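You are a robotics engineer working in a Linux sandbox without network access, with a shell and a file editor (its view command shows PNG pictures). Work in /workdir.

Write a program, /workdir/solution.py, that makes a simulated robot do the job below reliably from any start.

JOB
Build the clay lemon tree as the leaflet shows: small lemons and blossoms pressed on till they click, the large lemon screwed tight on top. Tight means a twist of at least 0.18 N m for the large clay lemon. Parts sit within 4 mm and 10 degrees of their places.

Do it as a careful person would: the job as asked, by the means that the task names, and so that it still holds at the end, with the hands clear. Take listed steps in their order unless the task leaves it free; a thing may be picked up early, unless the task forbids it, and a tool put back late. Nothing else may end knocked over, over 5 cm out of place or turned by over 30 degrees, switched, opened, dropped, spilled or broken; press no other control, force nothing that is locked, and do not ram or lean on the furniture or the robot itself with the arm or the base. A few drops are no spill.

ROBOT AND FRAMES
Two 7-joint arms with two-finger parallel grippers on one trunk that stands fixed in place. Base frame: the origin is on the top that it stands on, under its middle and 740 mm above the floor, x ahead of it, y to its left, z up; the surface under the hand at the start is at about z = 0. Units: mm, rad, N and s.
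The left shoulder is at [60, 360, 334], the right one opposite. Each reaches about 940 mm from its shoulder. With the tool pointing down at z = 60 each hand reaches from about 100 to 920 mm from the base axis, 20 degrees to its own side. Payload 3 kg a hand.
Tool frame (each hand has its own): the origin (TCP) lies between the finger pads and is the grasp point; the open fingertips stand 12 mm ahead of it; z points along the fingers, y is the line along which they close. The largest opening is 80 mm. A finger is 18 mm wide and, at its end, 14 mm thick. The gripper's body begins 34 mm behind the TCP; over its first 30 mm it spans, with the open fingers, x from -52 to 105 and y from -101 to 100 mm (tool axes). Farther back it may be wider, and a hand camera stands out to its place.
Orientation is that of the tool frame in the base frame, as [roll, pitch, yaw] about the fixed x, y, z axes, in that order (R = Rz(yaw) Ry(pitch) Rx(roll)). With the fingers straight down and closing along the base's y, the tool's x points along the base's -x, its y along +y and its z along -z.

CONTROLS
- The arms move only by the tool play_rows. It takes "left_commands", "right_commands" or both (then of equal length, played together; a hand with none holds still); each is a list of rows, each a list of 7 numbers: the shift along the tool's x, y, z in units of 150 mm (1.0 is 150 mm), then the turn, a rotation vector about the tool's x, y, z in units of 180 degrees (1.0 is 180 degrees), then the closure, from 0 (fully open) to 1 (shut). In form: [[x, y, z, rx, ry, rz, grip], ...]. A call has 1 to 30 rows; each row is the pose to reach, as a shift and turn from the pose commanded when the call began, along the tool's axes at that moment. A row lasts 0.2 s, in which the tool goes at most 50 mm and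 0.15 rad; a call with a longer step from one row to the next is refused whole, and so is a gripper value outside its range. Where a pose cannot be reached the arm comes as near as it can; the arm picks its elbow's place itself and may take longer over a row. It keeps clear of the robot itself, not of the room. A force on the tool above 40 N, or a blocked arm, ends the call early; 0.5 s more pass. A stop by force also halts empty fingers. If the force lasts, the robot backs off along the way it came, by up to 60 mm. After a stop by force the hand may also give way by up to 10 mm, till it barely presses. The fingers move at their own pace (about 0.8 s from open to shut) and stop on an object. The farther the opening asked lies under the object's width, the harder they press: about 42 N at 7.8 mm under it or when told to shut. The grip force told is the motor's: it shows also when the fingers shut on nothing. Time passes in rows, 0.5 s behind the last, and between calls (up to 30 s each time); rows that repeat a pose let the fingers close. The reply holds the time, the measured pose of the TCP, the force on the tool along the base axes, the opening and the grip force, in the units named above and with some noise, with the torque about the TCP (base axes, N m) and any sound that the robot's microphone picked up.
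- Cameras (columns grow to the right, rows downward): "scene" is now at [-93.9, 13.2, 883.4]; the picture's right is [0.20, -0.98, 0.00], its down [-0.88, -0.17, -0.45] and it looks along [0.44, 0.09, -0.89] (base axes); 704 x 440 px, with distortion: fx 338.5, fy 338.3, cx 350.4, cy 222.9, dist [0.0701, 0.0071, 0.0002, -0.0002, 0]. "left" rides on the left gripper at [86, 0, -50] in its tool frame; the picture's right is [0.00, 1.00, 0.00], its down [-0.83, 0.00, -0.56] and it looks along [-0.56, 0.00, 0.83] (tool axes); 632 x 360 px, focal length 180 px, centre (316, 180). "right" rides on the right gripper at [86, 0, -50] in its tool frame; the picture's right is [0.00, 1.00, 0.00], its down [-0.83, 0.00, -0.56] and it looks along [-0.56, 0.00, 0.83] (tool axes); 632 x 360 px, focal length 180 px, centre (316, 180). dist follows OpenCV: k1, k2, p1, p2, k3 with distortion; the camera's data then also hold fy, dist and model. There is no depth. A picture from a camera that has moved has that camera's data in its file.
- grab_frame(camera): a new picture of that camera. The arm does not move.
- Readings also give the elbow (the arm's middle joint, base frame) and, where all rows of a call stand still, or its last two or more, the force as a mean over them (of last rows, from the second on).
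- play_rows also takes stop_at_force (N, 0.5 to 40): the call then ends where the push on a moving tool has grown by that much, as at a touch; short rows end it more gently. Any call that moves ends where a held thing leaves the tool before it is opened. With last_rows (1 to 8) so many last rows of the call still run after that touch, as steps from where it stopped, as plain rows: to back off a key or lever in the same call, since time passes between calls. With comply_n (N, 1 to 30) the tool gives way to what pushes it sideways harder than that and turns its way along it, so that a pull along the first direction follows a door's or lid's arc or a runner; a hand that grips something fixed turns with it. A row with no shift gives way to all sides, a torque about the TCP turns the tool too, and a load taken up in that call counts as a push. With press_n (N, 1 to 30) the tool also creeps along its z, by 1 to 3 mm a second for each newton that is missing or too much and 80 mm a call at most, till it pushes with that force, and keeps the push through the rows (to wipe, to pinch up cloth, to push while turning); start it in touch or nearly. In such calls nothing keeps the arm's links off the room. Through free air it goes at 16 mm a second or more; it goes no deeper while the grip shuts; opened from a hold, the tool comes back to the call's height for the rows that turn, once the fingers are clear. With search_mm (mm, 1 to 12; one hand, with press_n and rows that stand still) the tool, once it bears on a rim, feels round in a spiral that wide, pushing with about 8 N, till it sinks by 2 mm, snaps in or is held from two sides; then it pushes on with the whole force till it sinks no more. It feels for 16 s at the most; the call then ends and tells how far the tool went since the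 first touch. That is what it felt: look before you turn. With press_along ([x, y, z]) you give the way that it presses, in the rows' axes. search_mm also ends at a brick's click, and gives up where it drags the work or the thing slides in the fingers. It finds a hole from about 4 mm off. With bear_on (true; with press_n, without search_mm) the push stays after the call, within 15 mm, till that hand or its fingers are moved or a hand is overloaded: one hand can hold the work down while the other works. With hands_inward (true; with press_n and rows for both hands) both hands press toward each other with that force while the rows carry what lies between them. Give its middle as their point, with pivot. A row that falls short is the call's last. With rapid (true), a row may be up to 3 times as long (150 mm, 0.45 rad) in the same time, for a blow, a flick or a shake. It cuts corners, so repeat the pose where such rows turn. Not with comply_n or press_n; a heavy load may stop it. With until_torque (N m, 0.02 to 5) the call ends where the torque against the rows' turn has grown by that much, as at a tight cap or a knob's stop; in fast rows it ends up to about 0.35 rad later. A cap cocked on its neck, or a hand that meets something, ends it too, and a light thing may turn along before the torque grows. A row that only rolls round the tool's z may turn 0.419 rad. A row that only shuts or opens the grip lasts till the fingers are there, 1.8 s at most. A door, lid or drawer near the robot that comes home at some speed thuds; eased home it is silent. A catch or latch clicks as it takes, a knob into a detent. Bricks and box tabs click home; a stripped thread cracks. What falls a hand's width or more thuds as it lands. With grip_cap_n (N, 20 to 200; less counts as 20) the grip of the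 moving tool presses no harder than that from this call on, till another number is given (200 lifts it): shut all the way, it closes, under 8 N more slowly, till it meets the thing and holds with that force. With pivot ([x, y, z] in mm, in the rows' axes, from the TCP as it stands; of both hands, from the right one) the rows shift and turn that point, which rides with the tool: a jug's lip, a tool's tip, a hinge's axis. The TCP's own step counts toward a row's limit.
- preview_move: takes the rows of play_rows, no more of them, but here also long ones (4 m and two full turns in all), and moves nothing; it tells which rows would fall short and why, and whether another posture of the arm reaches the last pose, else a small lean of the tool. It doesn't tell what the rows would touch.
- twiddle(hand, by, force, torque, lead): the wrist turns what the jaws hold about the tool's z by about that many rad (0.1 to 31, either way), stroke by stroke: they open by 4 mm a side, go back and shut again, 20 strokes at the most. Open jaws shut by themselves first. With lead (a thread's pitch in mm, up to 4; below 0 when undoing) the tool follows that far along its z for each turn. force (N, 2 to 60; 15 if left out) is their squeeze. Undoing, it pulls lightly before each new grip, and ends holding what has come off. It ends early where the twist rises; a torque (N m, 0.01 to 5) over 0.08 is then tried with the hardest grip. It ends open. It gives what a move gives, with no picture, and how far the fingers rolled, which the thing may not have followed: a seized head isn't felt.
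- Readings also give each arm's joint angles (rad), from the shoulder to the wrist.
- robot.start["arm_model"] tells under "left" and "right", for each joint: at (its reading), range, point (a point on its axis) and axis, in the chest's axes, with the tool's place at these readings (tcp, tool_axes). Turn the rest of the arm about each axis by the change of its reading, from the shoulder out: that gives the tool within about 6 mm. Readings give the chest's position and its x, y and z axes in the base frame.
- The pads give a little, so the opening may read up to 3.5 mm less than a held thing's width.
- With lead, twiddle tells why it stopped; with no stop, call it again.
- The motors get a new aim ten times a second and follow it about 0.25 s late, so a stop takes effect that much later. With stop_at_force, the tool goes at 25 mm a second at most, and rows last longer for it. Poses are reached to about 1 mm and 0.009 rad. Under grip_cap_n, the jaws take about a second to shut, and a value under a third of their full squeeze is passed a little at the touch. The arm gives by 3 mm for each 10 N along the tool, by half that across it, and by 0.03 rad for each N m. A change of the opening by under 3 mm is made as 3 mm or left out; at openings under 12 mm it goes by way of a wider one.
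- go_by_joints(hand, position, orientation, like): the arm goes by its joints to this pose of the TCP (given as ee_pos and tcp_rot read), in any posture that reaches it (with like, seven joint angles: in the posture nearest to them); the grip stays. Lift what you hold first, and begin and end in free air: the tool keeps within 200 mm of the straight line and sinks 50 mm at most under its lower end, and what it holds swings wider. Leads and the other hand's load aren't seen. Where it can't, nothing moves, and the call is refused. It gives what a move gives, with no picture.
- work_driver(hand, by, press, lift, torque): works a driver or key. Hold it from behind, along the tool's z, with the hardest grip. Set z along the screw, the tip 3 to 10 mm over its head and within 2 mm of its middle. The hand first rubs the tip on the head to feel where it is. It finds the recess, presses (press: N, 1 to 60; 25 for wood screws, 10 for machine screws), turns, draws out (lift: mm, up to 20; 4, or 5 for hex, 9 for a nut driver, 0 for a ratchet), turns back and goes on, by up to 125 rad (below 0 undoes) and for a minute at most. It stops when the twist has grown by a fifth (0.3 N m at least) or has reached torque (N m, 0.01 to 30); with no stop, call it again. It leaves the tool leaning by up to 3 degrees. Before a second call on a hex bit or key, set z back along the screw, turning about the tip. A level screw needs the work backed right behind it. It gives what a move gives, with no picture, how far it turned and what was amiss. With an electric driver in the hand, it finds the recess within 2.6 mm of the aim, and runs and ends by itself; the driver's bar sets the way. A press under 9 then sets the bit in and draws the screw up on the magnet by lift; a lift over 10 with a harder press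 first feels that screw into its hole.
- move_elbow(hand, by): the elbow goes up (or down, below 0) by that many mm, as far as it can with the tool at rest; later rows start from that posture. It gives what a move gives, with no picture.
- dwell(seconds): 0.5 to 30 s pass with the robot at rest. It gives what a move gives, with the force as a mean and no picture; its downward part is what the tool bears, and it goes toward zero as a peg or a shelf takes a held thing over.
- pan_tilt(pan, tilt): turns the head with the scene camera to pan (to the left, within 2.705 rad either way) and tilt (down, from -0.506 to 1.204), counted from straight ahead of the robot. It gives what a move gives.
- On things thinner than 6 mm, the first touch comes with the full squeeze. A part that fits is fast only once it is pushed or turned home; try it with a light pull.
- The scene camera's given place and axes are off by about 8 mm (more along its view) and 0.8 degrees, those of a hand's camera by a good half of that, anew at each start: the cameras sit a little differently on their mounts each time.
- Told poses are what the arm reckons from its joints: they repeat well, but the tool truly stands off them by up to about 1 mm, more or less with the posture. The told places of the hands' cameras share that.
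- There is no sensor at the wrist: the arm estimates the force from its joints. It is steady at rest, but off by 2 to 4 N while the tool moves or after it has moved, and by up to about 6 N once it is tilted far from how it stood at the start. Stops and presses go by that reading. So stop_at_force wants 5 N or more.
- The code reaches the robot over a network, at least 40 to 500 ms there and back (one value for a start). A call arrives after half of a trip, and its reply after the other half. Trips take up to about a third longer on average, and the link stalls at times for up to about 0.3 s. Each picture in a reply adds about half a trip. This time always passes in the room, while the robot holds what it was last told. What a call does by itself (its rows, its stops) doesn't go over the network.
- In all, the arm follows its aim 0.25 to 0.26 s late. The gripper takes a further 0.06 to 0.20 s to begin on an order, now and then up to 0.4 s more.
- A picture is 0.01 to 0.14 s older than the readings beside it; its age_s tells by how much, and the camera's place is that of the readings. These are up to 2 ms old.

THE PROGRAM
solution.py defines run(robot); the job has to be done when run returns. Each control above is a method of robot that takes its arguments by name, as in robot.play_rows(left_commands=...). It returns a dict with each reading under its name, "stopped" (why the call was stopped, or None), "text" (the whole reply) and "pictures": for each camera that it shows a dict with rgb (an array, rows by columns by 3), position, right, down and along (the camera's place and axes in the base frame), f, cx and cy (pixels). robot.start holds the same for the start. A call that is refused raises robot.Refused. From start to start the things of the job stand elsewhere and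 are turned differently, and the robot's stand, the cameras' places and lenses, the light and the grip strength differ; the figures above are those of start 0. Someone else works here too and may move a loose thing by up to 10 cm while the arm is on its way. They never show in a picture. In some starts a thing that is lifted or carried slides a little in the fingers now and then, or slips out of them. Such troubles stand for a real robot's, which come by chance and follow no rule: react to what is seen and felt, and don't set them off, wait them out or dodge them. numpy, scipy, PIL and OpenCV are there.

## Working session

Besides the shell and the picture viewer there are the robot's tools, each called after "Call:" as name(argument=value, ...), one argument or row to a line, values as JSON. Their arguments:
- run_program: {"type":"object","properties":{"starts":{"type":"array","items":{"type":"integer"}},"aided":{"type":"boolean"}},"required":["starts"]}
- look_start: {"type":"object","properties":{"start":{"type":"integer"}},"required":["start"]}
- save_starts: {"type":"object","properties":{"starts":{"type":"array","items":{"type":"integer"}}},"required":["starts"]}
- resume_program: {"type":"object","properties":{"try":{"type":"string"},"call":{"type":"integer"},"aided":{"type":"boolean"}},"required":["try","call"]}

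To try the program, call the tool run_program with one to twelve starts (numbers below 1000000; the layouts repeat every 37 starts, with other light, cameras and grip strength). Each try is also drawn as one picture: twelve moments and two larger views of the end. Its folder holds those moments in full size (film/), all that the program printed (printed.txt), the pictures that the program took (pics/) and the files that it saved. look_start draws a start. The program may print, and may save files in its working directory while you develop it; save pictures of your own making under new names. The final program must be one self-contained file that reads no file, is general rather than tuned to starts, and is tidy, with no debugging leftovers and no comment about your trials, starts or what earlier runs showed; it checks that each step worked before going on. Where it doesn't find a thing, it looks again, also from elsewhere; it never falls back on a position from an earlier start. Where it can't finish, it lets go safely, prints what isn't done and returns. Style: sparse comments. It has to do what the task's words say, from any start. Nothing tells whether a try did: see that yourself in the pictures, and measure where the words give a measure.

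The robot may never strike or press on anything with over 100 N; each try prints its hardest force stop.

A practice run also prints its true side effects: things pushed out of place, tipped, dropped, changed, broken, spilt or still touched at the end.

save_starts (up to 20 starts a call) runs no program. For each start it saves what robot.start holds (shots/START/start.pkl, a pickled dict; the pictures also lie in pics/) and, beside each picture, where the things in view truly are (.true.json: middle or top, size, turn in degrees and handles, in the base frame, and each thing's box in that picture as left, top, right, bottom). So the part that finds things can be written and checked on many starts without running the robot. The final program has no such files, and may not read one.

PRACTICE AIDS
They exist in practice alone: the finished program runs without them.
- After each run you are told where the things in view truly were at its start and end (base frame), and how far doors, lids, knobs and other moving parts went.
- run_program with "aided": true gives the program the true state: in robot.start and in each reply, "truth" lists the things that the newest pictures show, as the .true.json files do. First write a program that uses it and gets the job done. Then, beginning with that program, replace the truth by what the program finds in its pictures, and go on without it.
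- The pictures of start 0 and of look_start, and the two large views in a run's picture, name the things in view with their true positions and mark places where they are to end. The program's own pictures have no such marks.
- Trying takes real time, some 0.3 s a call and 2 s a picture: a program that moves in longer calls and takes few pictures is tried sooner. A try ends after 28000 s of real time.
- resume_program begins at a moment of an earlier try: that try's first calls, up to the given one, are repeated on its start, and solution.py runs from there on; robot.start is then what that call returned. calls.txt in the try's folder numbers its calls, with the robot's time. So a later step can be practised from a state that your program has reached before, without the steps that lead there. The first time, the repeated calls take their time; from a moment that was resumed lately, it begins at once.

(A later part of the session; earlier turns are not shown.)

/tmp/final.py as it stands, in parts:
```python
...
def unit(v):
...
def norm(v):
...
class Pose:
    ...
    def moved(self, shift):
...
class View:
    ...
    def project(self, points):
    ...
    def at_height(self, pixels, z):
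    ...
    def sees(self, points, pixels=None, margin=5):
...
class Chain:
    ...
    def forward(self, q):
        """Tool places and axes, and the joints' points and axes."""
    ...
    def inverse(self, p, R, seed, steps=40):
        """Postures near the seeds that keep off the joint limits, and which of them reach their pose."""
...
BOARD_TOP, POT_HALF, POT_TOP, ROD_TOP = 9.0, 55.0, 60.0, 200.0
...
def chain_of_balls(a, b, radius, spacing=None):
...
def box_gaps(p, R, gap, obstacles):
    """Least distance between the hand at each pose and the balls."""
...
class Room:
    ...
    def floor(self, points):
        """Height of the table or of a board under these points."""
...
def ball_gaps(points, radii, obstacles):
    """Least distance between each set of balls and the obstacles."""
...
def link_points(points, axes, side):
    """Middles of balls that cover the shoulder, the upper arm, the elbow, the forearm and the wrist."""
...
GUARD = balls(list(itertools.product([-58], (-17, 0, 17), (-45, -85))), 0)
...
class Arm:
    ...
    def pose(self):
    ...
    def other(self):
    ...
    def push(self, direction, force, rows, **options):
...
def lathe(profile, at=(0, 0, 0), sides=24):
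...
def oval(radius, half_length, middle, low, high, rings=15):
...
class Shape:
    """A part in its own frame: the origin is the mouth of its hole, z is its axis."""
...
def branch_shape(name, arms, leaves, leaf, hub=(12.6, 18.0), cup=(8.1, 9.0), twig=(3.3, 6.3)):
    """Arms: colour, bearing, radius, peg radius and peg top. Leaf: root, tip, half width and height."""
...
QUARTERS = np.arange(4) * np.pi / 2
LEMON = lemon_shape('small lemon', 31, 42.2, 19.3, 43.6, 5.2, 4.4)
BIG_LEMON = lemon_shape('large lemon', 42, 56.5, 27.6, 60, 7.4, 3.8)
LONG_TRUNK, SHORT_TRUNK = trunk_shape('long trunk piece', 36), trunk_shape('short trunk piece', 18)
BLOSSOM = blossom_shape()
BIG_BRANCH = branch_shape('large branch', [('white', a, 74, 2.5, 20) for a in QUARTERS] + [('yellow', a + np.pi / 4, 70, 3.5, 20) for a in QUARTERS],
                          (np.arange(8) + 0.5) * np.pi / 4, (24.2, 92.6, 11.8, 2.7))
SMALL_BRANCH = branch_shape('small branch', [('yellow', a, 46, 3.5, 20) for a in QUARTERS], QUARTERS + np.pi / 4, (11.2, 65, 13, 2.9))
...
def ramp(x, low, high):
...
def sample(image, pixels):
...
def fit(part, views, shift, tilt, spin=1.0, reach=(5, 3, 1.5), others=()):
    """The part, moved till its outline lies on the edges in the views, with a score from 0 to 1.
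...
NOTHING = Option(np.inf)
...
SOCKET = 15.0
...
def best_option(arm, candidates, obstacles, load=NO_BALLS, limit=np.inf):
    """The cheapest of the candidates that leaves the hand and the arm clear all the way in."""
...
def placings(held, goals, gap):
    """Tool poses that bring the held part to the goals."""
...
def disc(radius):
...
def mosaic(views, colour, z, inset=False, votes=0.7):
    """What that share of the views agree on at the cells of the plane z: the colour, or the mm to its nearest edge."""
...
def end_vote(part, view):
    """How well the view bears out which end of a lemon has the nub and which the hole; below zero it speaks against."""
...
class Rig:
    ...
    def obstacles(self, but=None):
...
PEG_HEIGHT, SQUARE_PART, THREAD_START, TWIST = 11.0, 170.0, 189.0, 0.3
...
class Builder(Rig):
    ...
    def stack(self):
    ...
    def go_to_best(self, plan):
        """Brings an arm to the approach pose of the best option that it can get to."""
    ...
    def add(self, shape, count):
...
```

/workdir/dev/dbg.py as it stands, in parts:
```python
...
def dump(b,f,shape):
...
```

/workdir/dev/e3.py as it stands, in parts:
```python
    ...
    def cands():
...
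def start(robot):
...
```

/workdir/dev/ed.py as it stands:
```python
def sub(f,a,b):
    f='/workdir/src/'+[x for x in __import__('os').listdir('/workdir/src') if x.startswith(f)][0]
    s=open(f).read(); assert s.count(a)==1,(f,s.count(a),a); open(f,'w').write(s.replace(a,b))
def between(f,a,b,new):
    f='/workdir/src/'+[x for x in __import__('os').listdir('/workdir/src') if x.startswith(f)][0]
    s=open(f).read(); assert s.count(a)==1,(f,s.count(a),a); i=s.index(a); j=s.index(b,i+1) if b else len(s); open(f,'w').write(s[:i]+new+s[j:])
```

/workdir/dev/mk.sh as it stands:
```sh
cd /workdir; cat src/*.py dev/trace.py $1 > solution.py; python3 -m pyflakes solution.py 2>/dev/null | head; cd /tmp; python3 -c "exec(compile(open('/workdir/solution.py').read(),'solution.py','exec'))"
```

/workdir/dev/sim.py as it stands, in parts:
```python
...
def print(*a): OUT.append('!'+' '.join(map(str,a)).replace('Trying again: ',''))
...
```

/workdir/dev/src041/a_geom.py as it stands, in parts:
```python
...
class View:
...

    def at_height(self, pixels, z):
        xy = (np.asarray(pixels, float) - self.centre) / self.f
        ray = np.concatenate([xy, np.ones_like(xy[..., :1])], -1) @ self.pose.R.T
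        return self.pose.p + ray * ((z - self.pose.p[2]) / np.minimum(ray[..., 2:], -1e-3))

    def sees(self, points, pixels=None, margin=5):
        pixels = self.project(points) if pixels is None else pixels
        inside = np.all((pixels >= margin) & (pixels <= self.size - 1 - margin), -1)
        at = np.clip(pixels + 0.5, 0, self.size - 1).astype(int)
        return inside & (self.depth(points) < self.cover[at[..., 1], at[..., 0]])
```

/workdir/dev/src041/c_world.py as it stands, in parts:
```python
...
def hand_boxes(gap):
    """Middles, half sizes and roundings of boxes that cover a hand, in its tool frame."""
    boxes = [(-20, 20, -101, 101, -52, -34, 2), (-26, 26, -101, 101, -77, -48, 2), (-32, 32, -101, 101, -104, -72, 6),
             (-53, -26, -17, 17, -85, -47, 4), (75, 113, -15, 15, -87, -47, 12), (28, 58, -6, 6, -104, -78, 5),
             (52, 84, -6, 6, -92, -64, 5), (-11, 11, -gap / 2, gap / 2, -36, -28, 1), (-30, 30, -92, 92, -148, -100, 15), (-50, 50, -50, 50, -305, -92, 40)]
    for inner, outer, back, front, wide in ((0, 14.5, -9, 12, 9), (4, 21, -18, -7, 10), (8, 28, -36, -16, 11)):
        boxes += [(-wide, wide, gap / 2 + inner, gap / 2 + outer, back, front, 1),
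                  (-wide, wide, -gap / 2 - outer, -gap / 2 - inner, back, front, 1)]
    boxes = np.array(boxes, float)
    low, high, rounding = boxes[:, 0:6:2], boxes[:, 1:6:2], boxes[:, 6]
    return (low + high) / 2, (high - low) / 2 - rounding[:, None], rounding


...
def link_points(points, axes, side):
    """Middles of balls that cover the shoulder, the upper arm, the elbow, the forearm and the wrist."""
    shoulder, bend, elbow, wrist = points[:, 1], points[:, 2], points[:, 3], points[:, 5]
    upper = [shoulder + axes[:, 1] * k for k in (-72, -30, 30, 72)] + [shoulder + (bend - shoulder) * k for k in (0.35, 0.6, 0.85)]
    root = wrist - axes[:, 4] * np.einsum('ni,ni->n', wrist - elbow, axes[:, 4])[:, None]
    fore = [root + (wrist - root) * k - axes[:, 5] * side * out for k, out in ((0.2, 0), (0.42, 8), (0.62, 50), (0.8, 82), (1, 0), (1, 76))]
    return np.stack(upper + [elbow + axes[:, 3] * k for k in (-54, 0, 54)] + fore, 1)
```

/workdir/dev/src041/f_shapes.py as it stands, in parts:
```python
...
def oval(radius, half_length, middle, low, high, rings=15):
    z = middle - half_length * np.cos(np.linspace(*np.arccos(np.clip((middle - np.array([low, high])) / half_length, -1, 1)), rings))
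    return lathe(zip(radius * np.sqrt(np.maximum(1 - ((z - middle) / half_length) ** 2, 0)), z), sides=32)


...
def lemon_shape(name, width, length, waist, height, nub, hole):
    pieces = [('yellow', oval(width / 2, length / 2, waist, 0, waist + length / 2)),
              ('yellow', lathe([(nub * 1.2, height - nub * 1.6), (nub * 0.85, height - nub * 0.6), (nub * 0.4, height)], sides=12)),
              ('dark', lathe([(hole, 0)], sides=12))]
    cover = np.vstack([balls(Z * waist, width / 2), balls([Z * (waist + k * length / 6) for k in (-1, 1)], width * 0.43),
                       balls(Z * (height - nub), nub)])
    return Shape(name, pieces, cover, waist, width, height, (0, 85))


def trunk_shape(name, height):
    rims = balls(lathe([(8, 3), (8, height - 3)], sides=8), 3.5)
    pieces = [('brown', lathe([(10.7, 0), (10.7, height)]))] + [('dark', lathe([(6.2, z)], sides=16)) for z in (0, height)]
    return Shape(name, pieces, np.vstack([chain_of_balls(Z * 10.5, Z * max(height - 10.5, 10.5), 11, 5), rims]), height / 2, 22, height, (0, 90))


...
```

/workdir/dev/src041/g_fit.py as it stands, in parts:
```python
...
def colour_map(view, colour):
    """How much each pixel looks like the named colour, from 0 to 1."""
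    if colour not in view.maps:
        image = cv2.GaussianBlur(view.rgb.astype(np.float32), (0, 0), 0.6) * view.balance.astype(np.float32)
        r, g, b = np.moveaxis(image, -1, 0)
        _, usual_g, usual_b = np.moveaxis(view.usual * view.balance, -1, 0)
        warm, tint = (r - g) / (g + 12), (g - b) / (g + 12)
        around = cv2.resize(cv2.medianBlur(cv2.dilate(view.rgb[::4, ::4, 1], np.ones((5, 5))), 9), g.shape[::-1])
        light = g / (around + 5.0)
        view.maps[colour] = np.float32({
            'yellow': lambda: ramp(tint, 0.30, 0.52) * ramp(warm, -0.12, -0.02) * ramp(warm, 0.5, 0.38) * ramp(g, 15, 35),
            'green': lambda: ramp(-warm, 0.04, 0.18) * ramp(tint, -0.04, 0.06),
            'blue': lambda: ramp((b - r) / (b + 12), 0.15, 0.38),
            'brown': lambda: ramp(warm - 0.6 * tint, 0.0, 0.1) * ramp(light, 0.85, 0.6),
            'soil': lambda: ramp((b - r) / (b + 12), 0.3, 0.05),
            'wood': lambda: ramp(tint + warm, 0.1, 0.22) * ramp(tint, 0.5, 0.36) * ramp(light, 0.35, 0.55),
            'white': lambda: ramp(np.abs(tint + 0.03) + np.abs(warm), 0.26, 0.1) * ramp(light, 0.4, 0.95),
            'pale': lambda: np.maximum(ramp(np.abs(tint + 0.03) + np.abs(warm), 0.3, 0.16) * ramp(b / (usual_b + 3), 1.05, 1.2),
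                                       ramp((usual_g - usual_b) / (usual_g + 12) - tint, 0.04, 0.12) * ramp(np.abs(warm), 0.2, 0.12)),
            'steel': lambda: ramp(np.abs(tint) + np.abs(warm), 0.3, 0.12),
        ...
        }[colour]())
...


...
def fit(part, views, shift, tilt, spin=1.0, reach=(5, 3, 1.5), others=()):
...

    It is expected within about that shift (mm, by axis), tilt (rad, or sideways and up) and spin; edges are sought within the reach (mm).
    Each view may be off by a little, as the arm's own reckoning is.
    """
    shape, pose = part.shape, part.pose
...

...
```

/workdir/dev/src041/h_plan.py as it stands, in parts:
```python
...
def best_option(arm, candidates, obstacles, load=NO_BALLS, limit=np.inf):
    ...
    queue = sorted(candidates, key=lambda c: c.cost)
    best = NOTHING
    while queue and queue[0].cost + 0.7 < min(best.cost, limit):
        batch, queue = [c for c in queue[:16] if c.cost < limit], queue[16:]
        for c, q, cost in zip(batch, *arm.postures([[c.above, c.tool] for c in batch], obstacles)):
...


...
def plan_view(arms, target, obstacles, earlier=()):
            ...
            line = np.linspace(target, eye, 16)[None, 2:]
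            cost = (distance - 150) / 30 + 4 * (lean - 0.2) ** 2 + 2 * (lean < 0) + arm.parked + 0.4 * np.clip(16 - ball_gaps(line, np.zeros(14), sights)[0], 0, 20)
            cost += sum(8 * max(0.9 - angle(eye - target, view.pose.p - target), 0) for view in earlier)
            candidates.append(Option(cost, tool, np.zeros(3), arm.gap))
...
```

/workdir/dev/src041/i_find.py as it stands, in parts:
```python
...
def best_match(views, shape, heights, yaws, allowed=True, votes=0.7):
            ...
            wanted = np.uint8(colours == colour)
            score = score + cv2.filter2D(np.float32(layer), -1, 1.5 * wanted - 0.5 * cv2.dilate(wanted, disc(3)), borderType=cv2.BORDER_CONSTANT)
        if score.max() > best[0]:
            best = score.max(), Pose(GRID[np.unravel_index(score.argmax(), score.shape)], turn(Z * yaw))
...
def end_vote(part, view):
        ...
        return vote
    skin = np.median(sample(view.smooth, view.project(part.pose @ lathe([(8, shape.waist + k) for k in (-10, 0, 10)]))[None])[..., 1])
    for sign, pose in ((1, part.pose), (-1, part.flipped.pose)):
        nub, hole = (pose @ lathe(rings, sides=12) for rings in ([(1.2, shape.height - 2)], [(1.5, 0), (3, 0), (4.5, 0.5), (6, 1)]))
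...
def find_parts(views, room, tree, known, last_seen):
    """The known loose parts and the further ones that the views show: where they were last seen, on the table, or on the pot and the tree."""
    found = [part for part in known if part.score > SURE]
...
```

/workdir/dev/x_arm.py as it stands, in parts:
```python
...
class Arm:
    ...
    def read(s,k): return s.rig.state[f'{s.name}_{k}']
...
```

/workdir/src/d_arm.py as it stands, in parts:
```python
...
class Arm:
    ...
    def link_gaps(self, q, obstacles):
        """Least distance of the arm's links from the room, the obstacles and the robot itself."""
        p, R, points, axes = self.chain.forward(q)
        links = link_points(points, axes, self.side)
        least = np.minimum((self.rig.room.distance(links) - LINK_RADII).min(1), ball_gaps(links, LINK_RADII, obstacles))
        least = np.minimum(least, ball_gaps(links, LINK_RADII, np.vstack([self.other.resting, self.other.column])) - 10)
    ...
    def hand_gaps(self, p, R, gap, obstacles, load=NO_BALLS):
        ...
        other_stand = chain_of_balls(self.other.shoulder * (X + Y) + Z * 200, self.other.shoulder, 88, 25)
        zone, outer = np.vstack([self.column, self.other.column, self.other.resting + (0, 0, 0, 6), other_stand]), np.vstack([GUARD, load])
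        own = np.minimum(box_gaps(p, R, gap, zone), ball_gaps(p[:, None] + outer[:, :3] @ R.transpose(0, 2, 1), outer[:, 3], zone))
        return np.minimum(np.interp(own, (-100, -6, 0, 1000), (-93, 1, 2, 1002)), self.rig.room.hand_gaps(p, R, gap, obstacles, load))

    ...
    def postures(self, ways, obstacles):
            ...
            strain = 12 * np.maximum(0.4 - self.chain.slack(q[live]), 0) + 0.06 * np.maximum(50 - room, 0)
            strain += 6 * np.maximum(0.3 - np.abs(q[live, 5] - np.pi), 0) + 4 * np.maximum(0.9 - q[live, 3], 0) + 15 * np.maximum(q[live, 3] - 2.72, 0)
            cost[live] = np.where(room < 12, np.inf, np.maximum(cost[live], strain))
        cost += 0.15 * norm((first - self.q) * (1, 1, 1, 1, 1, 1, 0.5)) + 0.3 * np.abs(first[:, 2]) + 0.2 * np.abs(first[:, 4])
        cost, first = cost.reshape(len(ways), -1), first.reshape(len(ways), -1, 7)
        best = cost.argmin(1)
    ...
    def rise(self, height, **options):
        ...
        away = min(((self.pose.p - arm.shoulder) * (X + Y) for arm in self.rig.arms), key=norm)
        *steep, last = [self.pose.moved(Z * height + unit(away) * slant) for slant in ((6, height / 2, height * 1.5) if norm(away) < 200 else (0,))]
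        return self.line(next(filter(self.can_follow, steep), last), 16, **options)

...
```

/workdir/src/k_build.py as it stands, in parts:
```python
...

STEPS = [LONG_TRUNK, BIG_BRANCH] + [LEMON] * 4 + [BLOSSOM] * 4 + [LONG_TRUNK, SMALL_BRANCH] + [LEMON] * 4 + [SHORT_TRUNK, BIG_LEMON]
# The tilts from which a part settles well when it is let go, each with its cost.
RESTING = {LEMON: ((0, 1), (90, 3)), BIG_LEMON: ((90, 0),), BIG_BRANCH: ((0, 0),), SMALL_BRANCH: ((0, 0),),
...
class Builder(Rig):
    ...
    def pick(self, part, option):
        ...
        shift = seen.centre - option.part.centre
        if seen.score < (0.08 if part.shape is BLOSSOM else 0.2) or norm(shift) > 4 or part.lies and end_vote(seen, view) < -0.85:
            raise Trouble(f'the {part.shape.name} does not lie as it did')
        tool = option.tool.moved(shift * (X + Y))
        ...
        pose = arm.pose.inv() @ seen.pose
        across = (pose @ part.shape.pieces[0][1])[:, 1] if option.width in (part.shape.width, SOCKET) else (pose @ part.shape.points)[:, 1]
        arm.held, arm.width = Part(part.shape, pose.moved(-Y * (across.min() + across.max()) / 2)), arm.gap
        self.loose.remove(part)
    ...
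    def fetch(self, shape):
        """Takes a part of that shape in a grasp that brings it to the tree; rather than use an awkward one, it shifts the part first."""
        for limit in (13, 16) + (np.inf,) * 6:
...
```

```bash
cd /workdir && rm -rf dev/src042 && cp -r src dev/src042 && python3 - <<'EOF'
exec(open('dev/ed.py').read())
between('a_geom',"    def at_height(self","    def sees(",'')
sub('d_arm',"""        p, R, points, axes = self.chain.forward(q)
        links = link_points(points, axes, self.side)
""","""        links = link_points(*self.chain.forward(q)[2:], self.side)
""")
between('c_world',"    boxes = [(-20, 20, -101, 101, -52, -34, 2)","    for inner, outer","""    palm = [(-20, 20, -101, 101, -52, -34, 2), (-26, 26, -101, 101, -77, -48, 2), (-32, 32, -101, 101, -104, -72, 6),
            (-53, -26, -17, 17, -85, -47, 4), (-11, 11, -gap / 2, gap / 2, -36, -28, 1)]
    camera = [(75, 113, -15, 15, -87, -47, 12), (28, 58, -6, 6, -104, -78, 5), (52, 84, -6, 6, -92, -64, 5)]
    wrist = [(-30, 30, -92, 92, -148, -100, 15), (-50, 50, -50, 50, -305, -92, 40)]
    boxes = palm + camera + wrist
""")
sub('c_world',"""(-72, -30, 30, 72)] + [shoulder + (bend""","""(-72, -30, 30, 72)]
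    upper += [shoulder + (bend""")
sub('d_arm',"""        zone, outer = np.vstack([self.column, self.other.column, self.other.resting + (0, 0, 0, 6), other_stand]), np.vstack([GUARD, load])
        own = np.minimum(box_gaps(p, R, gap, zone), ball_gaps(p[:, None] + outer[:, :3] @ R.transpose(0, 2, 1), outer[:, 3], zone))
""","""        zone = np.vstack([self.column, self.other.column, self.other.resting + (0, 0, 0, 6), other_stand])
        outer = np.vstack([GUARD, load])
        own = np.minimum(box_gaps(p, R, gap, zone), ball_gaps(p[:, None] + outer[:, :3] @ R.transpose(0, 2, 1), outer[:, 3], zone))
""")
sub('d_arm',"""np.pi), 0) + 4 * np.maximum(0.9""","""np.pi), 0)
            strain += 4 * np.maximum(0.9""")
sub('d_arm',"""(1, 1, 1, 1, 1, 1, 0.5)) + 0.3 *""","""(1, 1, 1, 1, 1, 1, 0.5))
        cost += 0.3 *""")
sub('d_arm',"""        *steep, last = [self.pose.moved(Z * height + unit(away) * slant) for slant in ((6, height / 2, height * 1.5) if norm(away) < 200 else (0,))]
""","""        slants = (6, height / 2, height * 1.5) if norm(away) < 200 else (0,)
        *steep, last = [self.pose.moved(Z * height + unit(away) * slant) for slant in slants]
""")
sub('f_shapes',"""    z = middle - half_length * np.cos(np.linspace(*np.arccos(np.clip((middle - np.array([low, high])) / half_length, -1, 1)), rings))
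""","""    ends = np.arccos(np.clip((middle - np.array([low, high])) / half_length, -1, 1))
    z = middle - half_length * np.cos(np.linspace(*ends, rings))
""")
sub('f_shapes',"""    return Shape(name, pieces, np.vstack([chain_of_balls(Z * 10.5, Z * max(height - 10.5, 10.5), 11, 5), rims]), height / 2, 22, height, (0, 90))
""","""    core = chain_of_balls(Z * 10.5, Z * max(height - 10.5, 10.5), 11, 5)
    return Shape(name, pieces, np.vstack([core, rims]), height / 2, 22, height, (0, 90))
""")
sub('g_fit',"""    It is expected within about that shift (mm, by axis), tilt (rad, or sideways and up) and spin; edges are sought within the reach (mm).
    Each view may be off by a little, as the arm's own reckoning is.
""","""    It is expected within about that shift (mm, by axis), tilt (rad, or sideways and up) and spin; edges are sought
    within the reach (mm). Each view may be off by a little, as the arm's own reckoning is.
""")
sub('h_plan',"""2 * (lean < 0) + arm.parked + 0.4 *""","""2 * (lean < 0) + arm.parked
            cost += 0.4 *""")
sub('h_plan',"""    best = NOTHING
    for (cost, lean, spin, skew), arm in itertools.product(sorted(turns), sorted(arms, key=lambda a: norm(a.shoulder - part.centre))):
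""","""    arms = sorted(arms, key=lambda a: norm(a.shoulder - part.centre))
    best = NOTHING
    for (cost, lean, spin, skew), arm in itertools.product(sorted(turns), arms):
""")
sub('i_find',"""            score = score + cv2.filter2D(np.float32(layer), -1, 1.5 * wanted - 0.5 * cv2.dilate(wanted, disc(3)), borderType=cv2.BORDER_CONSTANT)
""","""            kernel = 1.5 * wanted - 0.5 * cv2.dilate(wanted, disc(3))
            score = score + cv2.filter2D(np.float32(layer), -1, kernel, borderType=cv2.BORDER_CONSTANT)
""")
sub('i_find',"""    skin = np.median(sample(view.smooth, view.project(part.pose @ lathe([(8, shape.waist + k) for k in (-10, 0, 10)]))[None])[..., 1])
""","""    core = part.pose @ lathe([(8, shape.waist + k) for k in (-10, 0, 10)])
    skin = np.median(sample(view.smooth, view.project(core)[None])[..., 1])
""")
sub('i_find','''"""The known loose parts and the further ones that the views show: where they were last seen, on the table, or on the pot and the tree."""''',
'''"""The known loose parts and those that the views show where they were last seen, on the table or on the tree."""''')
sub('k_build',"""STEPS = [LONG_TRUNK, BIG_BRANCH] + [LEMON] * 4 + [BLOSSOM] * 4 + [LONG_TRUNK, SMALL_BRANCH] + [LEMON] * 4 + [SHORT_TRUNK, BIG_LEMON]
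""","""STEPS = [LONG_TRUNK, BIG_BRANCH, *[LEMON] * 4, *[BLOSSOM] * 4,
         LONG_TRUNK, SMALL_BRANCH, *[LEMON] * 4,
         SHORT_TRUNK, BIG_LEMON]
""")
sub('k_build',"""        if seen.score < (0.08 if part.shape is BLOSSOM else 0.2) or norm(shift) > 4 or part.lies and end_vote(seen, view) < -0.85:
""","""        wrong_way_round = part.lies and end_vote(seen, view) < -0.85
        if seen.score < (0.08 if part.shape is BLOSSOM else 0.2) or norm(shift) > 4 or wrong_way_round:
""")
sub('k_build',"""        across = (pose @ part.shape.pieces[0][1])[:, 1] if option.width in (part.shape.width, SOCKET) else (pose @ part.shape.points)[:, 1]
""","""        gripped = part.shape.pieces[0][1] if option.width in (part.shape.width, SOCKET) else part.shape.points
        across = (pose @ gripped)[:, 1]
""")
sub('k_build','''"""Takes a part of that shape in a grasp that brings it to the tree; rather than use an awkward one, it shifts the part first."""''',
'''"""Takes such a part in a grasp that brings it to the tree; one that lies awkwardly is shifted first."""''')
EOF
cat > dev/wrap.py <<'EOF'
import tokenize,io,glob,ast,sys
LIM=120
def wrap(src):
    skip=set()
    while True:
        lines=src.split('\n'); long=[i for i,l in enumerate(lines) if len(l)>LIM and l not in skip]
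        if not long: return src,skip
        i=long[0]; L=lines[i]; stack=[]; cands=[]; prev=None
        for t in tokenize.generate_tokens(io.StringIO(src).readline):
            if t.start[0]>i+1: break
            if t.start[0]==i+1 and stack and prev is not None and prev.end[0]==i+1 and t.string.strip():
                kind=None
                if t.string=='for': kind=0
                elif prev.string==',' and t.string not in ')]}' and not stack[-1][2]: kind=1
                elif t.string=='if': kind=0.5 if stack[-1][1] else 3
                elif t.string in('+','or','and','&') and prev.string not in '(,[': kind=2.5
                if kind is not None:
                    col=stack[-1][0]; a=L[:t.start[1]].rstrip(); b=' '*col+L[t.start[1]:]
                    if len(a)<=LIM and col<t.start[1]-8:
                        cands.append((3*len(stack)+kind+8*(len(b)>LIM)+abs(len(a)-len(b))/40,a,b))
            if t.type==tokenize.OP and t.string in '([{': stack.append([t.end[1],False,False])
            elif t.type==tokenize.OP and t.string in ')]}': stack.pop()
            elif stack and t.string=='for': stack[-1][1]=stack[-1][2]=True
            elif stack and t.string=='in': stack[-1][2]=False
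            prev=t
        if not cands or "f'" in L: skip.add(L); continue
        _,a,b=min(cands); lines[i:i+1]=[a,b]; new='\n'.join(lines)
        assert ast.dump(ast.parse(new))==ast.dump(ast.parse(src)); src=new; print(a);print(b)
for f in sorted(glob.glob('/workdir/src/*.py')):
    s,skip=wrap(open(f).read())
    for l in skip: print('SKIP',f[-10:],l)
    if len(sys.argv)>1: open(f,'w').write(s)
EOF
python3 dev/wrap.py
```

```text
        leaflet = np.maximum.reduce([(588 - x) * 0.86 + z * 0.51, z - 270, self.leaflet[0] - points[..., 1],
                                     points[..., 1] - self.leaflet[1]]) - 3
        leaflet = [chain_of_balls(self.corner * X + (590, y, 0), self.corner * X + (750, y, 262), 12)
                   for y in self.leaflet]
            return np.concatenate([self.hand_gaps(p[k:k + 100], R[k:k + 100], gap, obstacles, load)
                                   for k in range(0, len(p), 100)])
    obstacles = obstacles[np.all((obstacles[:, :3] + obstacles[:, 3:] > low)
                                 & (obstacles[:, :3] - obstacles[:, 3:] < high), 1)]
    fore = [root + (wrist - root) * k - axes[:, 5] * side * out
            for k, out in ((0.2, 0), (0.42, 8), (0.62, 50), (0.8, 82), (1, 0), (1, 76))]
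        likeness = [max(norm(tool.p - t.p) / 15, norm(turn_of(tool.R @ t.R.T)) / 0.35)
                    for t in self.failed if norm(tool.p - t.p) < 15]
        base = [chain_of_balls(foot + (x, 0, 10), foot + (x, 0, 135), radius, 21)
                for x, radius in ((0, 99), (-35, 96), (-70, 96))]
                          chain_of_balls((15, 0, 20), (15, 0, 70), 55, 25),
                          chain_of_balls((-10, 0, 90), (-60, 0, 800), 42, 35),
                          balls((-90, 0, 880), 110),
                          *(chain_of_balls((x, 0, 40), (x - 50, 0, 760), 42, 120) for x in (-130, -250))])
        own = np.minimum(box_gaps(p, R, gap, zone),
                         ball_gaps(p[:, None] + outer[:, :3] @ R.transpose(0, 2, 1), outer[:, 3], zone))
        return np.minimum(np.interp(own, (-100, -6, 0, 1000), (-93, 1, 2, 1002)),
                          self.rig.room.hand_gaps(p, R, gap, obstacles, load))
            q, reached = self.chain.inverse(np.repeat(p[:, k], seeds.shape[1], 0),
                                            np.repeat(R[:, k], seeds.shape[1], 0),
        return [[*(shift * k / count / 150).tolist(), *(spin * k / count / np.pi).tolist(), self.closure]
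                for k in range(1, count + 1)]
SKIP c/d_arm.py         """Goes straight by the joints, in legs that give the robot no cause for a detour, and tells whether it got there."""
                rays.append([(*(found[k][0][n] - views[k].centre) / views[k].f, 1)
                             for k, n in ((i, best.queryIdx), (j, best.trainIdx))])
              ('yellow', lathe([(nub * 1.2, height - nub * 1.6), (nub * 0.85, height - nub * 0.6), (nub * 0.4, height)],
                               sides=12)),
    cover = np.vstack([balls(Z * waist, width / 2),
                       balls([Z * (waist + k * length / 6) for k in (-1, 1)], width * 0.43),
    pieces = [('brown', lathe([(10.7, 0), (10.7, height)]))] + [('dark', lathe([(6.2, z)], sides=16))
                                                                for z in (0, height)]
              ('white', lathe([(socket, neck), (10, top - 1.5), (10, top)])),
              ('yellow', oval(eye, 3.0, top, top, top + 2.9, 4))]
    pieces += [('white', np.vstack([lathe([(lobe, top - 1.5), (lobe, top)], at, 12),
                                    lathe([(socket / 2, neck)], unit(at) * socket / 2, 6)]))
        cover += [chain_of_balls(unit(at) * 16 + Z * 4, at + Z * 4, 4, 8),
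                  balls(at + Z * 4, 8.5), balls(at + Z * (top - 3), 3.5)]
    blade = np.array([(root + (tip - root) * k, side * half * np.sin(np.pi * k ** 0.85) ** 0.85, z)
                      for k in along for side in (-1, 1)])
    pieces = [('blue', brick((-rim, -rim, skirt), (rim, rim, top))),
              ('soil', brick((-soil, -soil, top), (soil, soil, top + 0.2))),
    cover = [chain_of_balls(corner, end, 5, 8) for i, corner in enumerate(corners)
             for end in (corners[i - 1], corner * (X + Y))]
BIG_BRANCH = branch_shape('large branch', [('white', a, 74, 2.5, 20) for a in QUARTERS]
                          + [('yellow', a + np.pi / 4, 70, 3.5, 20) for a in QUARTERS],
SMALL_BRANCH = branch_shape('small branch', [('yellow', a, 46, 3.5, 20) for a in QUARTERS],
                            QUARTERS + np.pi / 4, (11.2, 65, 13, 2.9))
          board_shape((144.5, 129), [(x, y) for x in (-116.5, -58.5, -0.5, 57.5)
                                     for y in (86, 28, -30, -88) if x < -50 or y > 0], 3.0)]
            'yellow': lambda: ramp(tint, 0.30, 0.52) * ramp(warm, -0.12, -0.02) * ramp(warm, 0.5,
                                                                                       0.38) * ramp(g, 15, 35),
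            'pale': lambda: np.maximum(ramp(np.abs(tint + 0.03) + np.abs(warm), 0.3,
                                            0.16) * ramp(b / (usual_b + 3), 1.05, 1.2),
                                       ramp((usual_g - usual_b) / (usual_g + 12) - tint,
                                            0.04, 0.12) * ramp(np.abs(warm), 0.2, 0.12)),
            found.append((local[ring[k]] * (1 - part) + local[ring[k + 1]] * part,
                          unit(sides[k, ::-1] * (1, -1)), np.full(len(k), index)))
        return np.concatenate([(pixels_of(at, points, k) * normals).sum(1) - edge
                               for k, points, normals, edge, *_ in seen])
                seen.append((k, points, normals, (pixels * normals).sum(1) + found,
                             weight, np.full(len(found), width), sway))
SKIP c/g_fit.py     keep = ((colours[within] == colours[owner]) | (nearness[within] < nearness[owner])) & (colours[beyond] != colours[owner])
LEAN_TOLL = {LEMON: 2.0, BLOSSOM: 4.0, BIG_BRANCH: 3.0, SMALL_BRANCH: 3.0,
             BIG_LEMON: 1.5, LONG_TRUNK: 1.0, SHORT_TRUNK: 1.0}
            room = arm.hand_gaps((p - way * share)[live], R[live], options[0].gap,
                                 obstacles, load if share == 1 else NO_BALLS)
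            found.append(Option(cost, tool, way, width + margin, taken,
                                width=width, leeway=0.3 * width if skew else 4.0))
    return [(LEAN_TOLL[part.shape] * abs(lean) + 0.2 * (lean < 0) + cost, lean, deg(spin), 0.0)
            for lean in LEANS for cost, spin in spins]
        turns += [((6.0 if skew % 30 else 3.0) + awkward * np.sin(deg(2 * skew)) ** 2, 0.0, skew)
                  for skew in range(-75, 91, 15) if skew]
    return [(cost + rare, lean + deg(off), spin, deg(skew)) for lean in ALL_LEANS
            for cost, spin, skew in turns for rare, off in ((0, 0), (5, 5), (5, 10))]
        return np.min([np.minimum((rig.room.distance(path) - cover[:, 3]).min(1),
                                  ball_gaps(path, cover[:, 3], obstacles)) for path in paths], 0)
        costs = np.minimum(2 * rig.crowding(part.centre * (X + Y) + strokes, part), 50) + [option.cost
                                                                                           for option in options]
        ranges = [(bearing - 0.8, bearing + 0.8), (35, 80), (-0.45, 0.45),
                  (-1.05, 1.05), (-0.15, 0.35), (-10, 10), (0, 22)]
        differential_evolution(costs_of, ranges, (gap, flip), maxiter=25, popsize=10,
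                               polish=False, updating='deferred', vectorized=True)
                found.append(Option(goal.cost + 3 * abs(tool.R[2, 1]), tool,
                                    goal.way, gap, replace(held, pose=pose), goal))
            place = best_option(arm, placings(held, goals, pick.width + 10),
                                obstacles + (0, 0, 0, 1), held.balls, spare - pick.cost - 0.5)
                mask = cv2.morphologyEx(np.uint8(colour_map(view, colour) > 0.4),
                                        cv2.MORPH_CLOSE, disc(3 if colour == 'pale' else 1))
                view.maps[colour, inset] = cv2.distanceTransform(np.uint8(ndimage.binary_fill_holes(mask)),
                                                                 cv2.DIST_L2, 5)
            cv2.fillConvexPoly(canvas, cv2.convexHull(np.int32((spun(points, yaw)[:, 1::-1] / CELL + half) * 8)),
                               index, shift=3)
    pose = best_match(views, POT, {'blue': POT_TOP}, deg(np.arange(0, 90, 5)),
                      GRID[..., 0] > 100, 0.4 if len(others) > 1 else 0.7)
    return [other for other in others
            if norm(other.centre - part.centre) < 40 + part.shape.half.max() + other.shape.half.max()]
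        nub, hole = (pose @ lathe(rings, sides=12)
                     for rings in ([(1.2, shape.height - 2)], [(1.5, 0), (3, 0), (4.5, 0.5), (6, 1)]))
    rough = sorted((fit(Part(shape, pose), views[:4], (6, 6, 2), 0.25, 0.5, (7, 4), others) for pose in guesses),
                   key=lambda p: -p.score)
    best = max((fit(part, views, (4, 4, 1.5), 0.2, 0.5, (3, 2, 1.5), others) for part in rough[:4]),
               key=lambda p: p.score)
        flat = fit(Part(shape, pose), views, (3, 3, sink),
                   (0.2 if 0 < tilt < 3 else 0.002, 0.002), 0.2, (3, 2, 1.5), others)
            strength = cv2.GaussianBlur(np.max([mosaic(views, colour, floor.min() + z, True, votes) for z in heights],
                                               0), (0, 0), 0.7)
        return [shape for shape, count in KIT.items()
                for _ in range(count - sum(part.shape is shape for part in found + tree))]
    for reach, z in [(POT_HALF + 15, POT_TOP)] + [(part.shape.half[0], part.pose.p[2] + 5)
                                                  for part in tree if part.shape.pegs]:
SKIP /i_find.py     """Fits of the shapes at the places in the allowed cells where their colours show; floor tells the cells' heights."""
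            views = views or [view for arm in sorted(self.arms, key=lambda a: a.parked)
                              for view in self.sweep(arm, attempt > 0)]
            doubtful = part.shape in (LEMON, BIG_LEMON) and seen.lies and sum(end_vote(seen, view)
                                                                              for view in views) < 0.9
        room = np.minimum(ball_gaps(spots[:, None] + Z * 15, np.zeros(1), self.obstacles(part)),
                          self.room.wall_distance(spots + Z * 60) - 40)
        cost = np.where(flat, self.crowding(spots, part) + norm(spots - part.centre) / 400
                        + self.random.uniform(0, 0.5, len(spots)), np.inf)
SKIP c/j_rig.py                 spot = part.pose @ (Z * part.shape.height / 2) * (X + Y) + Z * (part.pose @ part.shape.points)[:, 2].min()
        heights = [THREAD_START] if shape is BIG_LEMON else sorted({max(self.top, z)
                                                                    for z in (168, 160, 150, 130, 105, 0)})
        return [Goal(self.room.pot.pose @ Pose(Z * z), Z * (z - ROD_TOP - 25),
                     QUARTERS if shape.pegs else SPINS, (z - self.top) / 200 + 5 * (z > self.top + 75))
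        option = self.go_to_best(lambda: best_option(arm, placings(arm.held, goals, arm.width + 9),
                                                     self.obstacles(), arm.load))
        seen = fit(option.part, [view], 0.4, 0.02, 0.05, (3, 2, 1.5),
                   nearby(part, [p for p in self.loose if p is not part]))
            kept, slid = fit(part, [view], 0.2, 0.01, 0.01, (2, 1.5)), fit(part, [view], 2.0, 0.15,
                                                                           0.1, (8, 6, 4, 2.5, 1.5))
            parts = sorted((p for p in self.loose if p.shape is shape),
                           key=lambda p: p.tilt + (p.score < 0.35) + self.random.uniform(0, 0.3))
            neighbours = sorted(nearby(part, [p for p in self.loose if p not in parts]),
                                key=lambda p: norm(p.centre - part.centre))
            fits = [fit(replace(whole, pose=whole.pose.turned(Z * spin)), [view],
                        (0.5, 0.5, 0.3), 0.06, 0.04, (6, 4, 2, 1.5), others)
                if 'snap' in arm.heard or norm(off[:2]) > 6 or not -14 < off[2] < 4 or arm.push(-Z, force,
                                                                                                8)['stopped']:
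                self.tree.append(Part(shape, Pose(branch.pose @ seat, swing(spin[:, 2], branch.pose.axis) @ spin),
                                      seat=(branch, goal.peg)))
        guesses = [part.pose.moved(Z * rise).turned(Z * spin) for rise in rises
                   for spin in deg([0, 24, 48] if part.shape is BLOSSOM else [0])]
        self.loose = [other for other in self.loose
                      if other.shape is not part.shape or norm((other.centre - part.centre)[:2]) > 15]
            candidates = [Option(0.0, Pose(lemon.pose.p + Z * 35, tool_axes(spin)), -50 * Z, BIG_LEMON.width + 14)
                          for spin in SPINS]
SKIP k_build.py         """Lowers the held part from over a tip, that high above the tool pose, till it is there or bears on something."""
SKIP k_build.py         """Measures how the part sits in the fingers now. Of a round one, the camera sees only a slide across its sight."""
SKIP k_build.py         """Copies of the pot and the tree's parts with the top branch fitted to the view, their score, and the hub's miss."""
```

```bash
cd /workdir && python3 - <<'EOF'
exec(open('dev/ed.py').read())
sub('d_arm','"""Goes straight by the joints, in legs that give the robot no cause for a detour, and tells whether it got there."""','"""Goes straight by the joints, in legs that give no cause for a detour, and tells whether it got there."""')
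sub('d_arm',"""            q, reached = self.chain.inverse(np.repeat(p[:, k], seeds.shape[1], 0), np.repeat(R[:, k], seeds.shape[1], 0),
                                            q, 12 if k else 40)
""","""            places, axes = np.repeat(p[:, k], seeds.shape[1], 0), np.repeat(R[:, k], seeds.shape[1], 0)
            q, reached = self.chain.inverse(places, axes, q, 12 if k else 40)
""")
sub('f_shapes',"""    pieces = [('yellow', oval(width / 2, length / 2, waist, 0, waist + length / 2)),
              ('yellow', lathe([(nub * 1.2, height - nub * 1.6), (nub * 0.85, height - nub * 0.6), (nub * 0.4, height)], sides=12)),
""","""    tip = [(nub * 1.2, height - nub * 1.6), (nub * 0.85, height - nub * 0.6), (nub * 0.4, height)]
    pieces = [('yellow', oval(width / 2, length / 2, waist, 0, waist + length / 2)), ('yellow', lathe(tip, sides=12)),
""")
sub('f_shapes',"""(10.7, height)]))] + [('dark'""","""(10.7, height)]))]
    pieces += [('dark'""")
sub('f_shapes',"""BIG_BRANCH = branch_shape('large branch', [('white', a, 74, 2.5, 20) for a in QUARTERS] + [('yellow', a + np.pi / 4, 70, 3.5, 20) for a in QUARTERS],
""","""BIG_BRANCH = branch_shape('large branch',
                          [('white', a, 74, 2.5, 20) for a in QUARTERS]
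                          + [('yellow', a + np.pi / 4, 70, 3.5, 20) for a in QUARTERS],
""")
sub('g_fit',"""lambda: ramp(tint, 0.30, 0.52) * ramp(warm, -0.12, -0.02) * ramp(warm, 0.5, 0.38) * ramp(g, 15, 35),""",
"""lambda: (ramp(tint, 0.30, 0.52) * ramp(warm, -0.12, -0.02) * ramp(warm, 0.5, 0.38)
                               * ramp(g, 15, 35)),""")
sub('g_fit',"""        _, usual_g, usual_b = np.moveaxis(view.usual * view.balance, -1, 0)
        warm, tint = (r - g) / (g + 12), (g - b) / (g + 12)
""","""        warm, tint = (r - g) / (g + 12), (g - b) / (g + 12)
        off_white = np.abs(tint + 0.03) + np.abs(warm)
        _, usual_g, usual_b = np.moveaxis(view.usual * view.balance, -1, 0)
        usual_tint = (usual_g - usual_b) / (usual_g + 12)
""")
sub('g_fit',"ramp(np.abs(tint + 0.03) + np.abs(warm), 0.26","ramp(off_white, 0.26")
sub('g_fit',"ramp(np.abs(tint + 0.03) + np.abs(warm), 0.3,","ramp(off_white, 0.3,")
sub('g_fit',"ramp((usual_g - usual_b) / (usual_g + 12) - tint","ramp(usual_tint - tint")
sub('g_fit',"""    keep = ((colours[within] == colours[owner]) | (nearness[within] < nearness[owner])) & (colours[beyond] != colours[owner])
    keep &= nearness[beyond] < nearness[owner] + 6
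""","""    keep = (colours[within] == colours[owner]) | (nearness[within] < nearness[owner])
    keep &= (colours[beyond] != colours[owner]) & (nearness[beyond] < nearness[owner] + 6)
""")
sub('h_plan',"""part), 50) + [option.cost for option in options]
""","""part), 50)
        costs += [option.cost for option in options]
""")
sub('i_find',"""            strength = cv2.GaussianBlur(np.max([mosaic(views, colour, floor.min() + z, True, votes) for z in heights], 0), (0, 0), 0.7)
""","""            strength = np.max([mosaic(views, colour, floor.min() + z, True, votes) for z in heights], 0)
            strength = cv2.GaussianBlur(strength, (0, 0), 0.7)
""")
sub('i_find',"""    for reach, z in [(POT_HALF + 15, POT_TOP)] + [(part.shape.half[0], part.pose.p[2] + 5) for part in tree if part.shape.pegs]:
""","""    tiers = [(part.shape.half[0], part.pose.p[2] + 5) for part in tree if part.shape.pegs]
    for reach, z in [(POT_HALF + 15, POT_TOP)] + tiers:
""")
sub('i_find','"""Fits of the shapes at the places in the allowed cells where their colours show; floor tells the cells\' heights."""','"""Fits of the shapes in the allowed cells where their colours show; floor tells the cells\' heights."""')
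sub('j_rig',"""            doubtful = part.shape in (LEMON, BIG_LEMON) and seen.lies and sum(end_vote(seen, view) for view in views) < 0.9
""","""            votes = sum(end_vote(seen, view) for view in views)
            doubtful = part.shape in (LEMON, BIG_LEMON) and seen.lies and votes < 0.9
""")
sub('j_rig',"""                spot = part.pose @ (Z * part.shape.height / 2) * (X + Y) + Z * (part.pose @ part.shape.points)[:, 2].min()
""","""                lowest = (part.pose @ part.shape.points)[:, 2].min()
                spot = part.pose @ (Z * part.shape.height / 2) * (X + Y) + Z * lowest
""")
sub('k_build',"""        heights = [THREAD_START] if shape is BIG_LEMON else sorted({max(self.top, z) for z in (168, 160, 150, 130, 105, 0)})
""","""        heights = sorted({max(self.top, z) for z in (168, 160, 150, 130, 105, 0)})
""")
sub('k_build',"""                for z in heights]""","""                for z in ([THREAD_START] if shape is BIG_LEMON else heights)]""")
sub('k_build',"""        option = self.go_to_best(lambda: best_option(arm, placings(arm.held, goals, arm.width + 9), self.obstacles(), arm.load))
""","""        candidates = placings(arm.held, goals, arm.width + 9)
        option = self.go_to_best(lambda: best_option(arm, candidates, self.obstacles(), arm.load))
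""")
sub('k_build',"""            kept, slid = fit(part, [view], 0.2, 0.01, 0.01, (2, 1.5)), fit(part, [view], 2.0, 0.15, 0.1, (8, 6, 4, 2.5, 1.5))
""","""            kept = fit(part, [view], 0.2, 0.01, 0.01, (2, 1.5))
            slid = fit(part, [view], 2.0, 0.15, 0.1, (8, 6, 4, 2.5, 1.5))
""")
sub('k_build',"""                if 'snap' in arm.heard or norm(off[:2]) > 6 or not -14 < off[2] < 4 or arm.push(-Z, force, 8)['stopped']:
""","""                astray = norm(off[:2]) > 6 or not -14 < off[2] < 4
                if 'snap' in arm.heard or astray or arm.push(-Z, force, 8)['stopped']:
""")
sub('k_build','"""Lowers the held part from over a tip, that high above the tool pose, till it is there or bears on something."""','"""Lowers the held part over a tip, which it meets that high above the tool pose, till it is there or bears."""')
sub('k_build','"""Measures how the part sits in the fingers now. Of a round one, the camera sees only a slide across its sight."""','"""Measures how the part sits in the fingers; of a round one, only a slide across the line of sight shows."""')
sub('k_build','"""Copies of the pot and the tree\'s parts with the top branch fitted to the view, their score, and the hub\'s miss."""','"""Copies of the pot and the tree with the top branch fitted to the view, their score, and the hub\'s miss."""')
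EOF
python3 dev/wrap.py w | grep SKIP; awk 'length>120' src/*.py; cat src/*.py | wc -l; sh dev/mk.sh; diff <(cat dev/src042/*.py | python3 -c "import ast,sys;print(ast.unparse(ast.parse(sys.stdin.read())))") <(cat src/*.py | python3 -c "import ast,sys;print(ast.unparse(ast.parse(sys.stdin.read())))") | grep '^>' | cut -c1-170
```

```text
2071
>     palm = [(-20, 20, -101, 101, -52, -34, 2), (-26, 26, -101, 101, -77, -48, 2), (-32, 32, -101, 101, -104, -72, 6), (-53, -26, -17, 17, -85, -47, 4), (-11, 11, -gap /
>     camera = [(75, 113, -15, 15, -87, -47, 12), (28, 58, -6, 6, -104, -78, 5), (52, 84, -6, 6, -92, -64, 5)]
>     wrist = [(-30, 30, -92, 92, -148, -100, 15), (-50, 50, -50, 50, -305, -92, 40)]
>     boxes = palm + camera + wrist
>     upper = [shoulder + axes[:, 1] * k for k in (-72, -30, 30, 72)]
>     upper += [shoulder + (bend - shoulder) * k for k in (0.35, 0.6, 0.85)]
>         links = link_points(*self.chain.forward(q)[2:], self.side)
>         zone = np.vstack([self.column, self.other.column, self.other.resting + (0, 0, 0, 6), other_stand])
>         outer = np.vstack([GUARD, load])
>             places, axes = (np.repeat(p[:, k], seeds.shape[1], 0), np.repeat(R[:, k], seeds.shape[1], 0))
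>             q, reached = self.chain.inverse(places, axes, q, 12 if k else 40)
>             strain += 6 * np.maximum(0.3 - np.abs(q[live, 5] - np.pi), 0)
>             strain += 4 * np.maximum(0.9 - q[live, 3], 0) + 15 * np.maximum(q[live, 3] - 2.72, 0)
>         cost += 0.15 * norm((first - self.q) * (1, 1, 1, 1, 1, 1, 0.5))
>         cost += 0.3 * np.abs(first[:, 2]) + 0.2 * np.abs(first[:, 4])
>         slants = (6, height / 2, height * 1.5) if norm(away) < 200 else (0,)
>         *steep, last = [self.pose.moved(Z * height + unit(away) * slant) for slant in slants]
>         """Goes straight by the joints, in legs that give no cause for a detour, and tells whether it got there."""
>     ends = np.arccos(np.clip((middle - np.array([low, high])) / half_length, -1, 1))
>     z = middle - half_length * np.cos(np.linspace(*ends, rings))
>     tip = [(nub * 1.2, height - nub * 1.6), (nub * 0.85, height - nub * 0.6), (nub * 0.4, height)]
>     pieces = [('yellow', oval(width / 2, length / 2, waist, 0, waist + length / 2)), ('yellow', lathe(tip, sides=12)), ('dark', lathe([(hole, 0)], sides=12))]
>     pieces = [('brown', lathe([(10.7, 0), (10.7, height)]))]
>     pieces += [('dark', lathe([(6.2, z)], sides=16)) for z in (0, height)]
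>     core = chain_of_balls(Z * 10.5, Z * max(height - 10.5, 10.5), 11, 5)
>     return Shape(name, pieces, np.vstack([core, rims]), height / 2, 22, height, (0, 90))
>         off_white = np.abs(tint + 0.03) + np.abs(warm)
>         _, usual_g, usual_b = np.moveaxis(view.usual * view.balance, -1, 0)
>         usual_tint = (usual_g - usual_b) / (usual_g + 12)
>         view.maps[colour] = np.float32({'yellow': lambda: ramp(tint, 0.3, 0.52) * ramp(warm, -0.12, -0.02) * ramp(warm, 0.5, 0.38) * ramp(g, 15, 35), 'green': lambda: r
>     keep = (colours[within] == colours[owner]) | (nearness[within] < nearness[owner])
>     keep &= (colours[beyond] != colours[owner]) & (nearness[beyond] < nearness[owner] + 6)
>     It is expected within about that shift (mm, by axis), tilt (rad, or sideways and up) and spin; edges are sought
>     within the reach (mm). Each view may be off by a little, as the arm's own reckoning is.
>         costs = np.minimum(2 * rig.crowding(part.centre * (X + Y) + strokes, part), 50)
>         costs += [option.cost for option in options]
>     arms = sorted(arms, key=lambda a: norm(a.shoulder - part.centre))
>     for (cost, lean, spin, skew), arm in itertools.product(sorted(turns), arms):
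>             cost = (distance - 150) / 30 + 4 * (lean - 0.2) ** 2 + 2 * (lean < 0) + arm.parked
>             cost += 0.4 * np.clip(16 - ball_gaps(line, np.zeros(14), sights)[0], 0, 20)
>             kernel = 1.5 * wanted - 0.5 * cv2.dilate(wanted, disc(3))
>             score = score + cv2.filter2D(np.float32(layer), -1, kernel, borderType=cv2.BORDER_CONSTANT)
>     core = part.pose @ lathe([(8, shape.waist + k) for k in (-10, 0, 10)])
>     skin = np.median(sample(view.smooth, view.project(core)[None])[..., 1])
>     """Fits of the shapes in the allowed cells where their colours show; floor tells the cells' heights."""
>             strength = np.max([mosaic(views, colour, floor.min() + z, True, votes) for z in heights], 0)
>             strength = cv2.GaussianBlur(strength, (0, 0), 0.7)
>     """The known loose parts and those that the views show where they were last seen, on the table or on the tree."""
>     tiers = [(part.shape.half[0], part.pose.p[2] + 5) for part in tree if part.shape.pegs]
>     for reach, z in [(POT_HALF + 15, POT_TOP)] + tiers:
>                 lowest = (part.pose @ part.shape.points)[:, 2].min()
>                 spot = part.pose @ (Z * part.shape.height / 2) * (X + Y) + Z * lowest
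>             votes = sum((end_vote(seen, view) for view in views))
>             doubtful = part.shape in (LEMON, BIG_LEMON) and seen.lies and (votes < 0.9)
> STEPS = [LONG_TRUNK, BIG_BRANCH, *[LEMON] * 4, *[BLOSSOM] * 4, LONG_TRUNK, SMALL_BRANCH, *[LEMON] * 4, SHORT_TRUNK, BIG_LEMON]
>         heights = sorted({max(self.top, z) for z in (168, 160, 150, 130, 105, 0)})
>         return [Goal(self.room.pot.pose @ Pose(Z * z), Z * (z - ROD_TOP - 25), QUARTERS if shape.pegs else SPINS, (z - self.top) / 200 + 5 * (z > self.top + 75)) for z 
>         candidates = placings(arm.held, goals, arm.width + 9)
>         option = self.go_to_best(lambda: best_option(arm, candidates, self.obstacles(), arm.load))
>         wrong_way_round = part.lies and end_vote(seen, view) < -0.85
>         if seen.score < (0.08 if part.shape is BLOSSOM else 0.2) or norm(shift) > 4 or wrong_way_round:
>         gripped = part.shape.pieces[0][1] if option.width in (part.shape.width, SOCKET) else part.shape.points
>         across = (pose @ gripped)[:, 1]
>         """Measures how the part sits in the fingers; of a round one, only a slide across the line of sight shows."""
>             kept = fit(part, [view], 0.2, 0.01, 0.01, (2, 1.5))
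>             slid = fit(part, [view], 2.0, 0.15, 0.1, (8, 6, 4, 2.5, 1.5))
>         """Takes such a part in a grasp that brings it to the tree; one that lies awkwardly is shifted first."""
>         """Copies of the pot and the tree with the top branch fitted to the view, their score, and the hub's miss."""
>         """Lowers the held part over a tip, which it meets that high above the tool pose, till it is there or bears."""
>                 astray = norm(off[:2]) > 6 or not -14 < off[2] < 4
>                 if 'snap' in arm.heard or astray or arm.push(-Z, force, 8)['stopped']:
```

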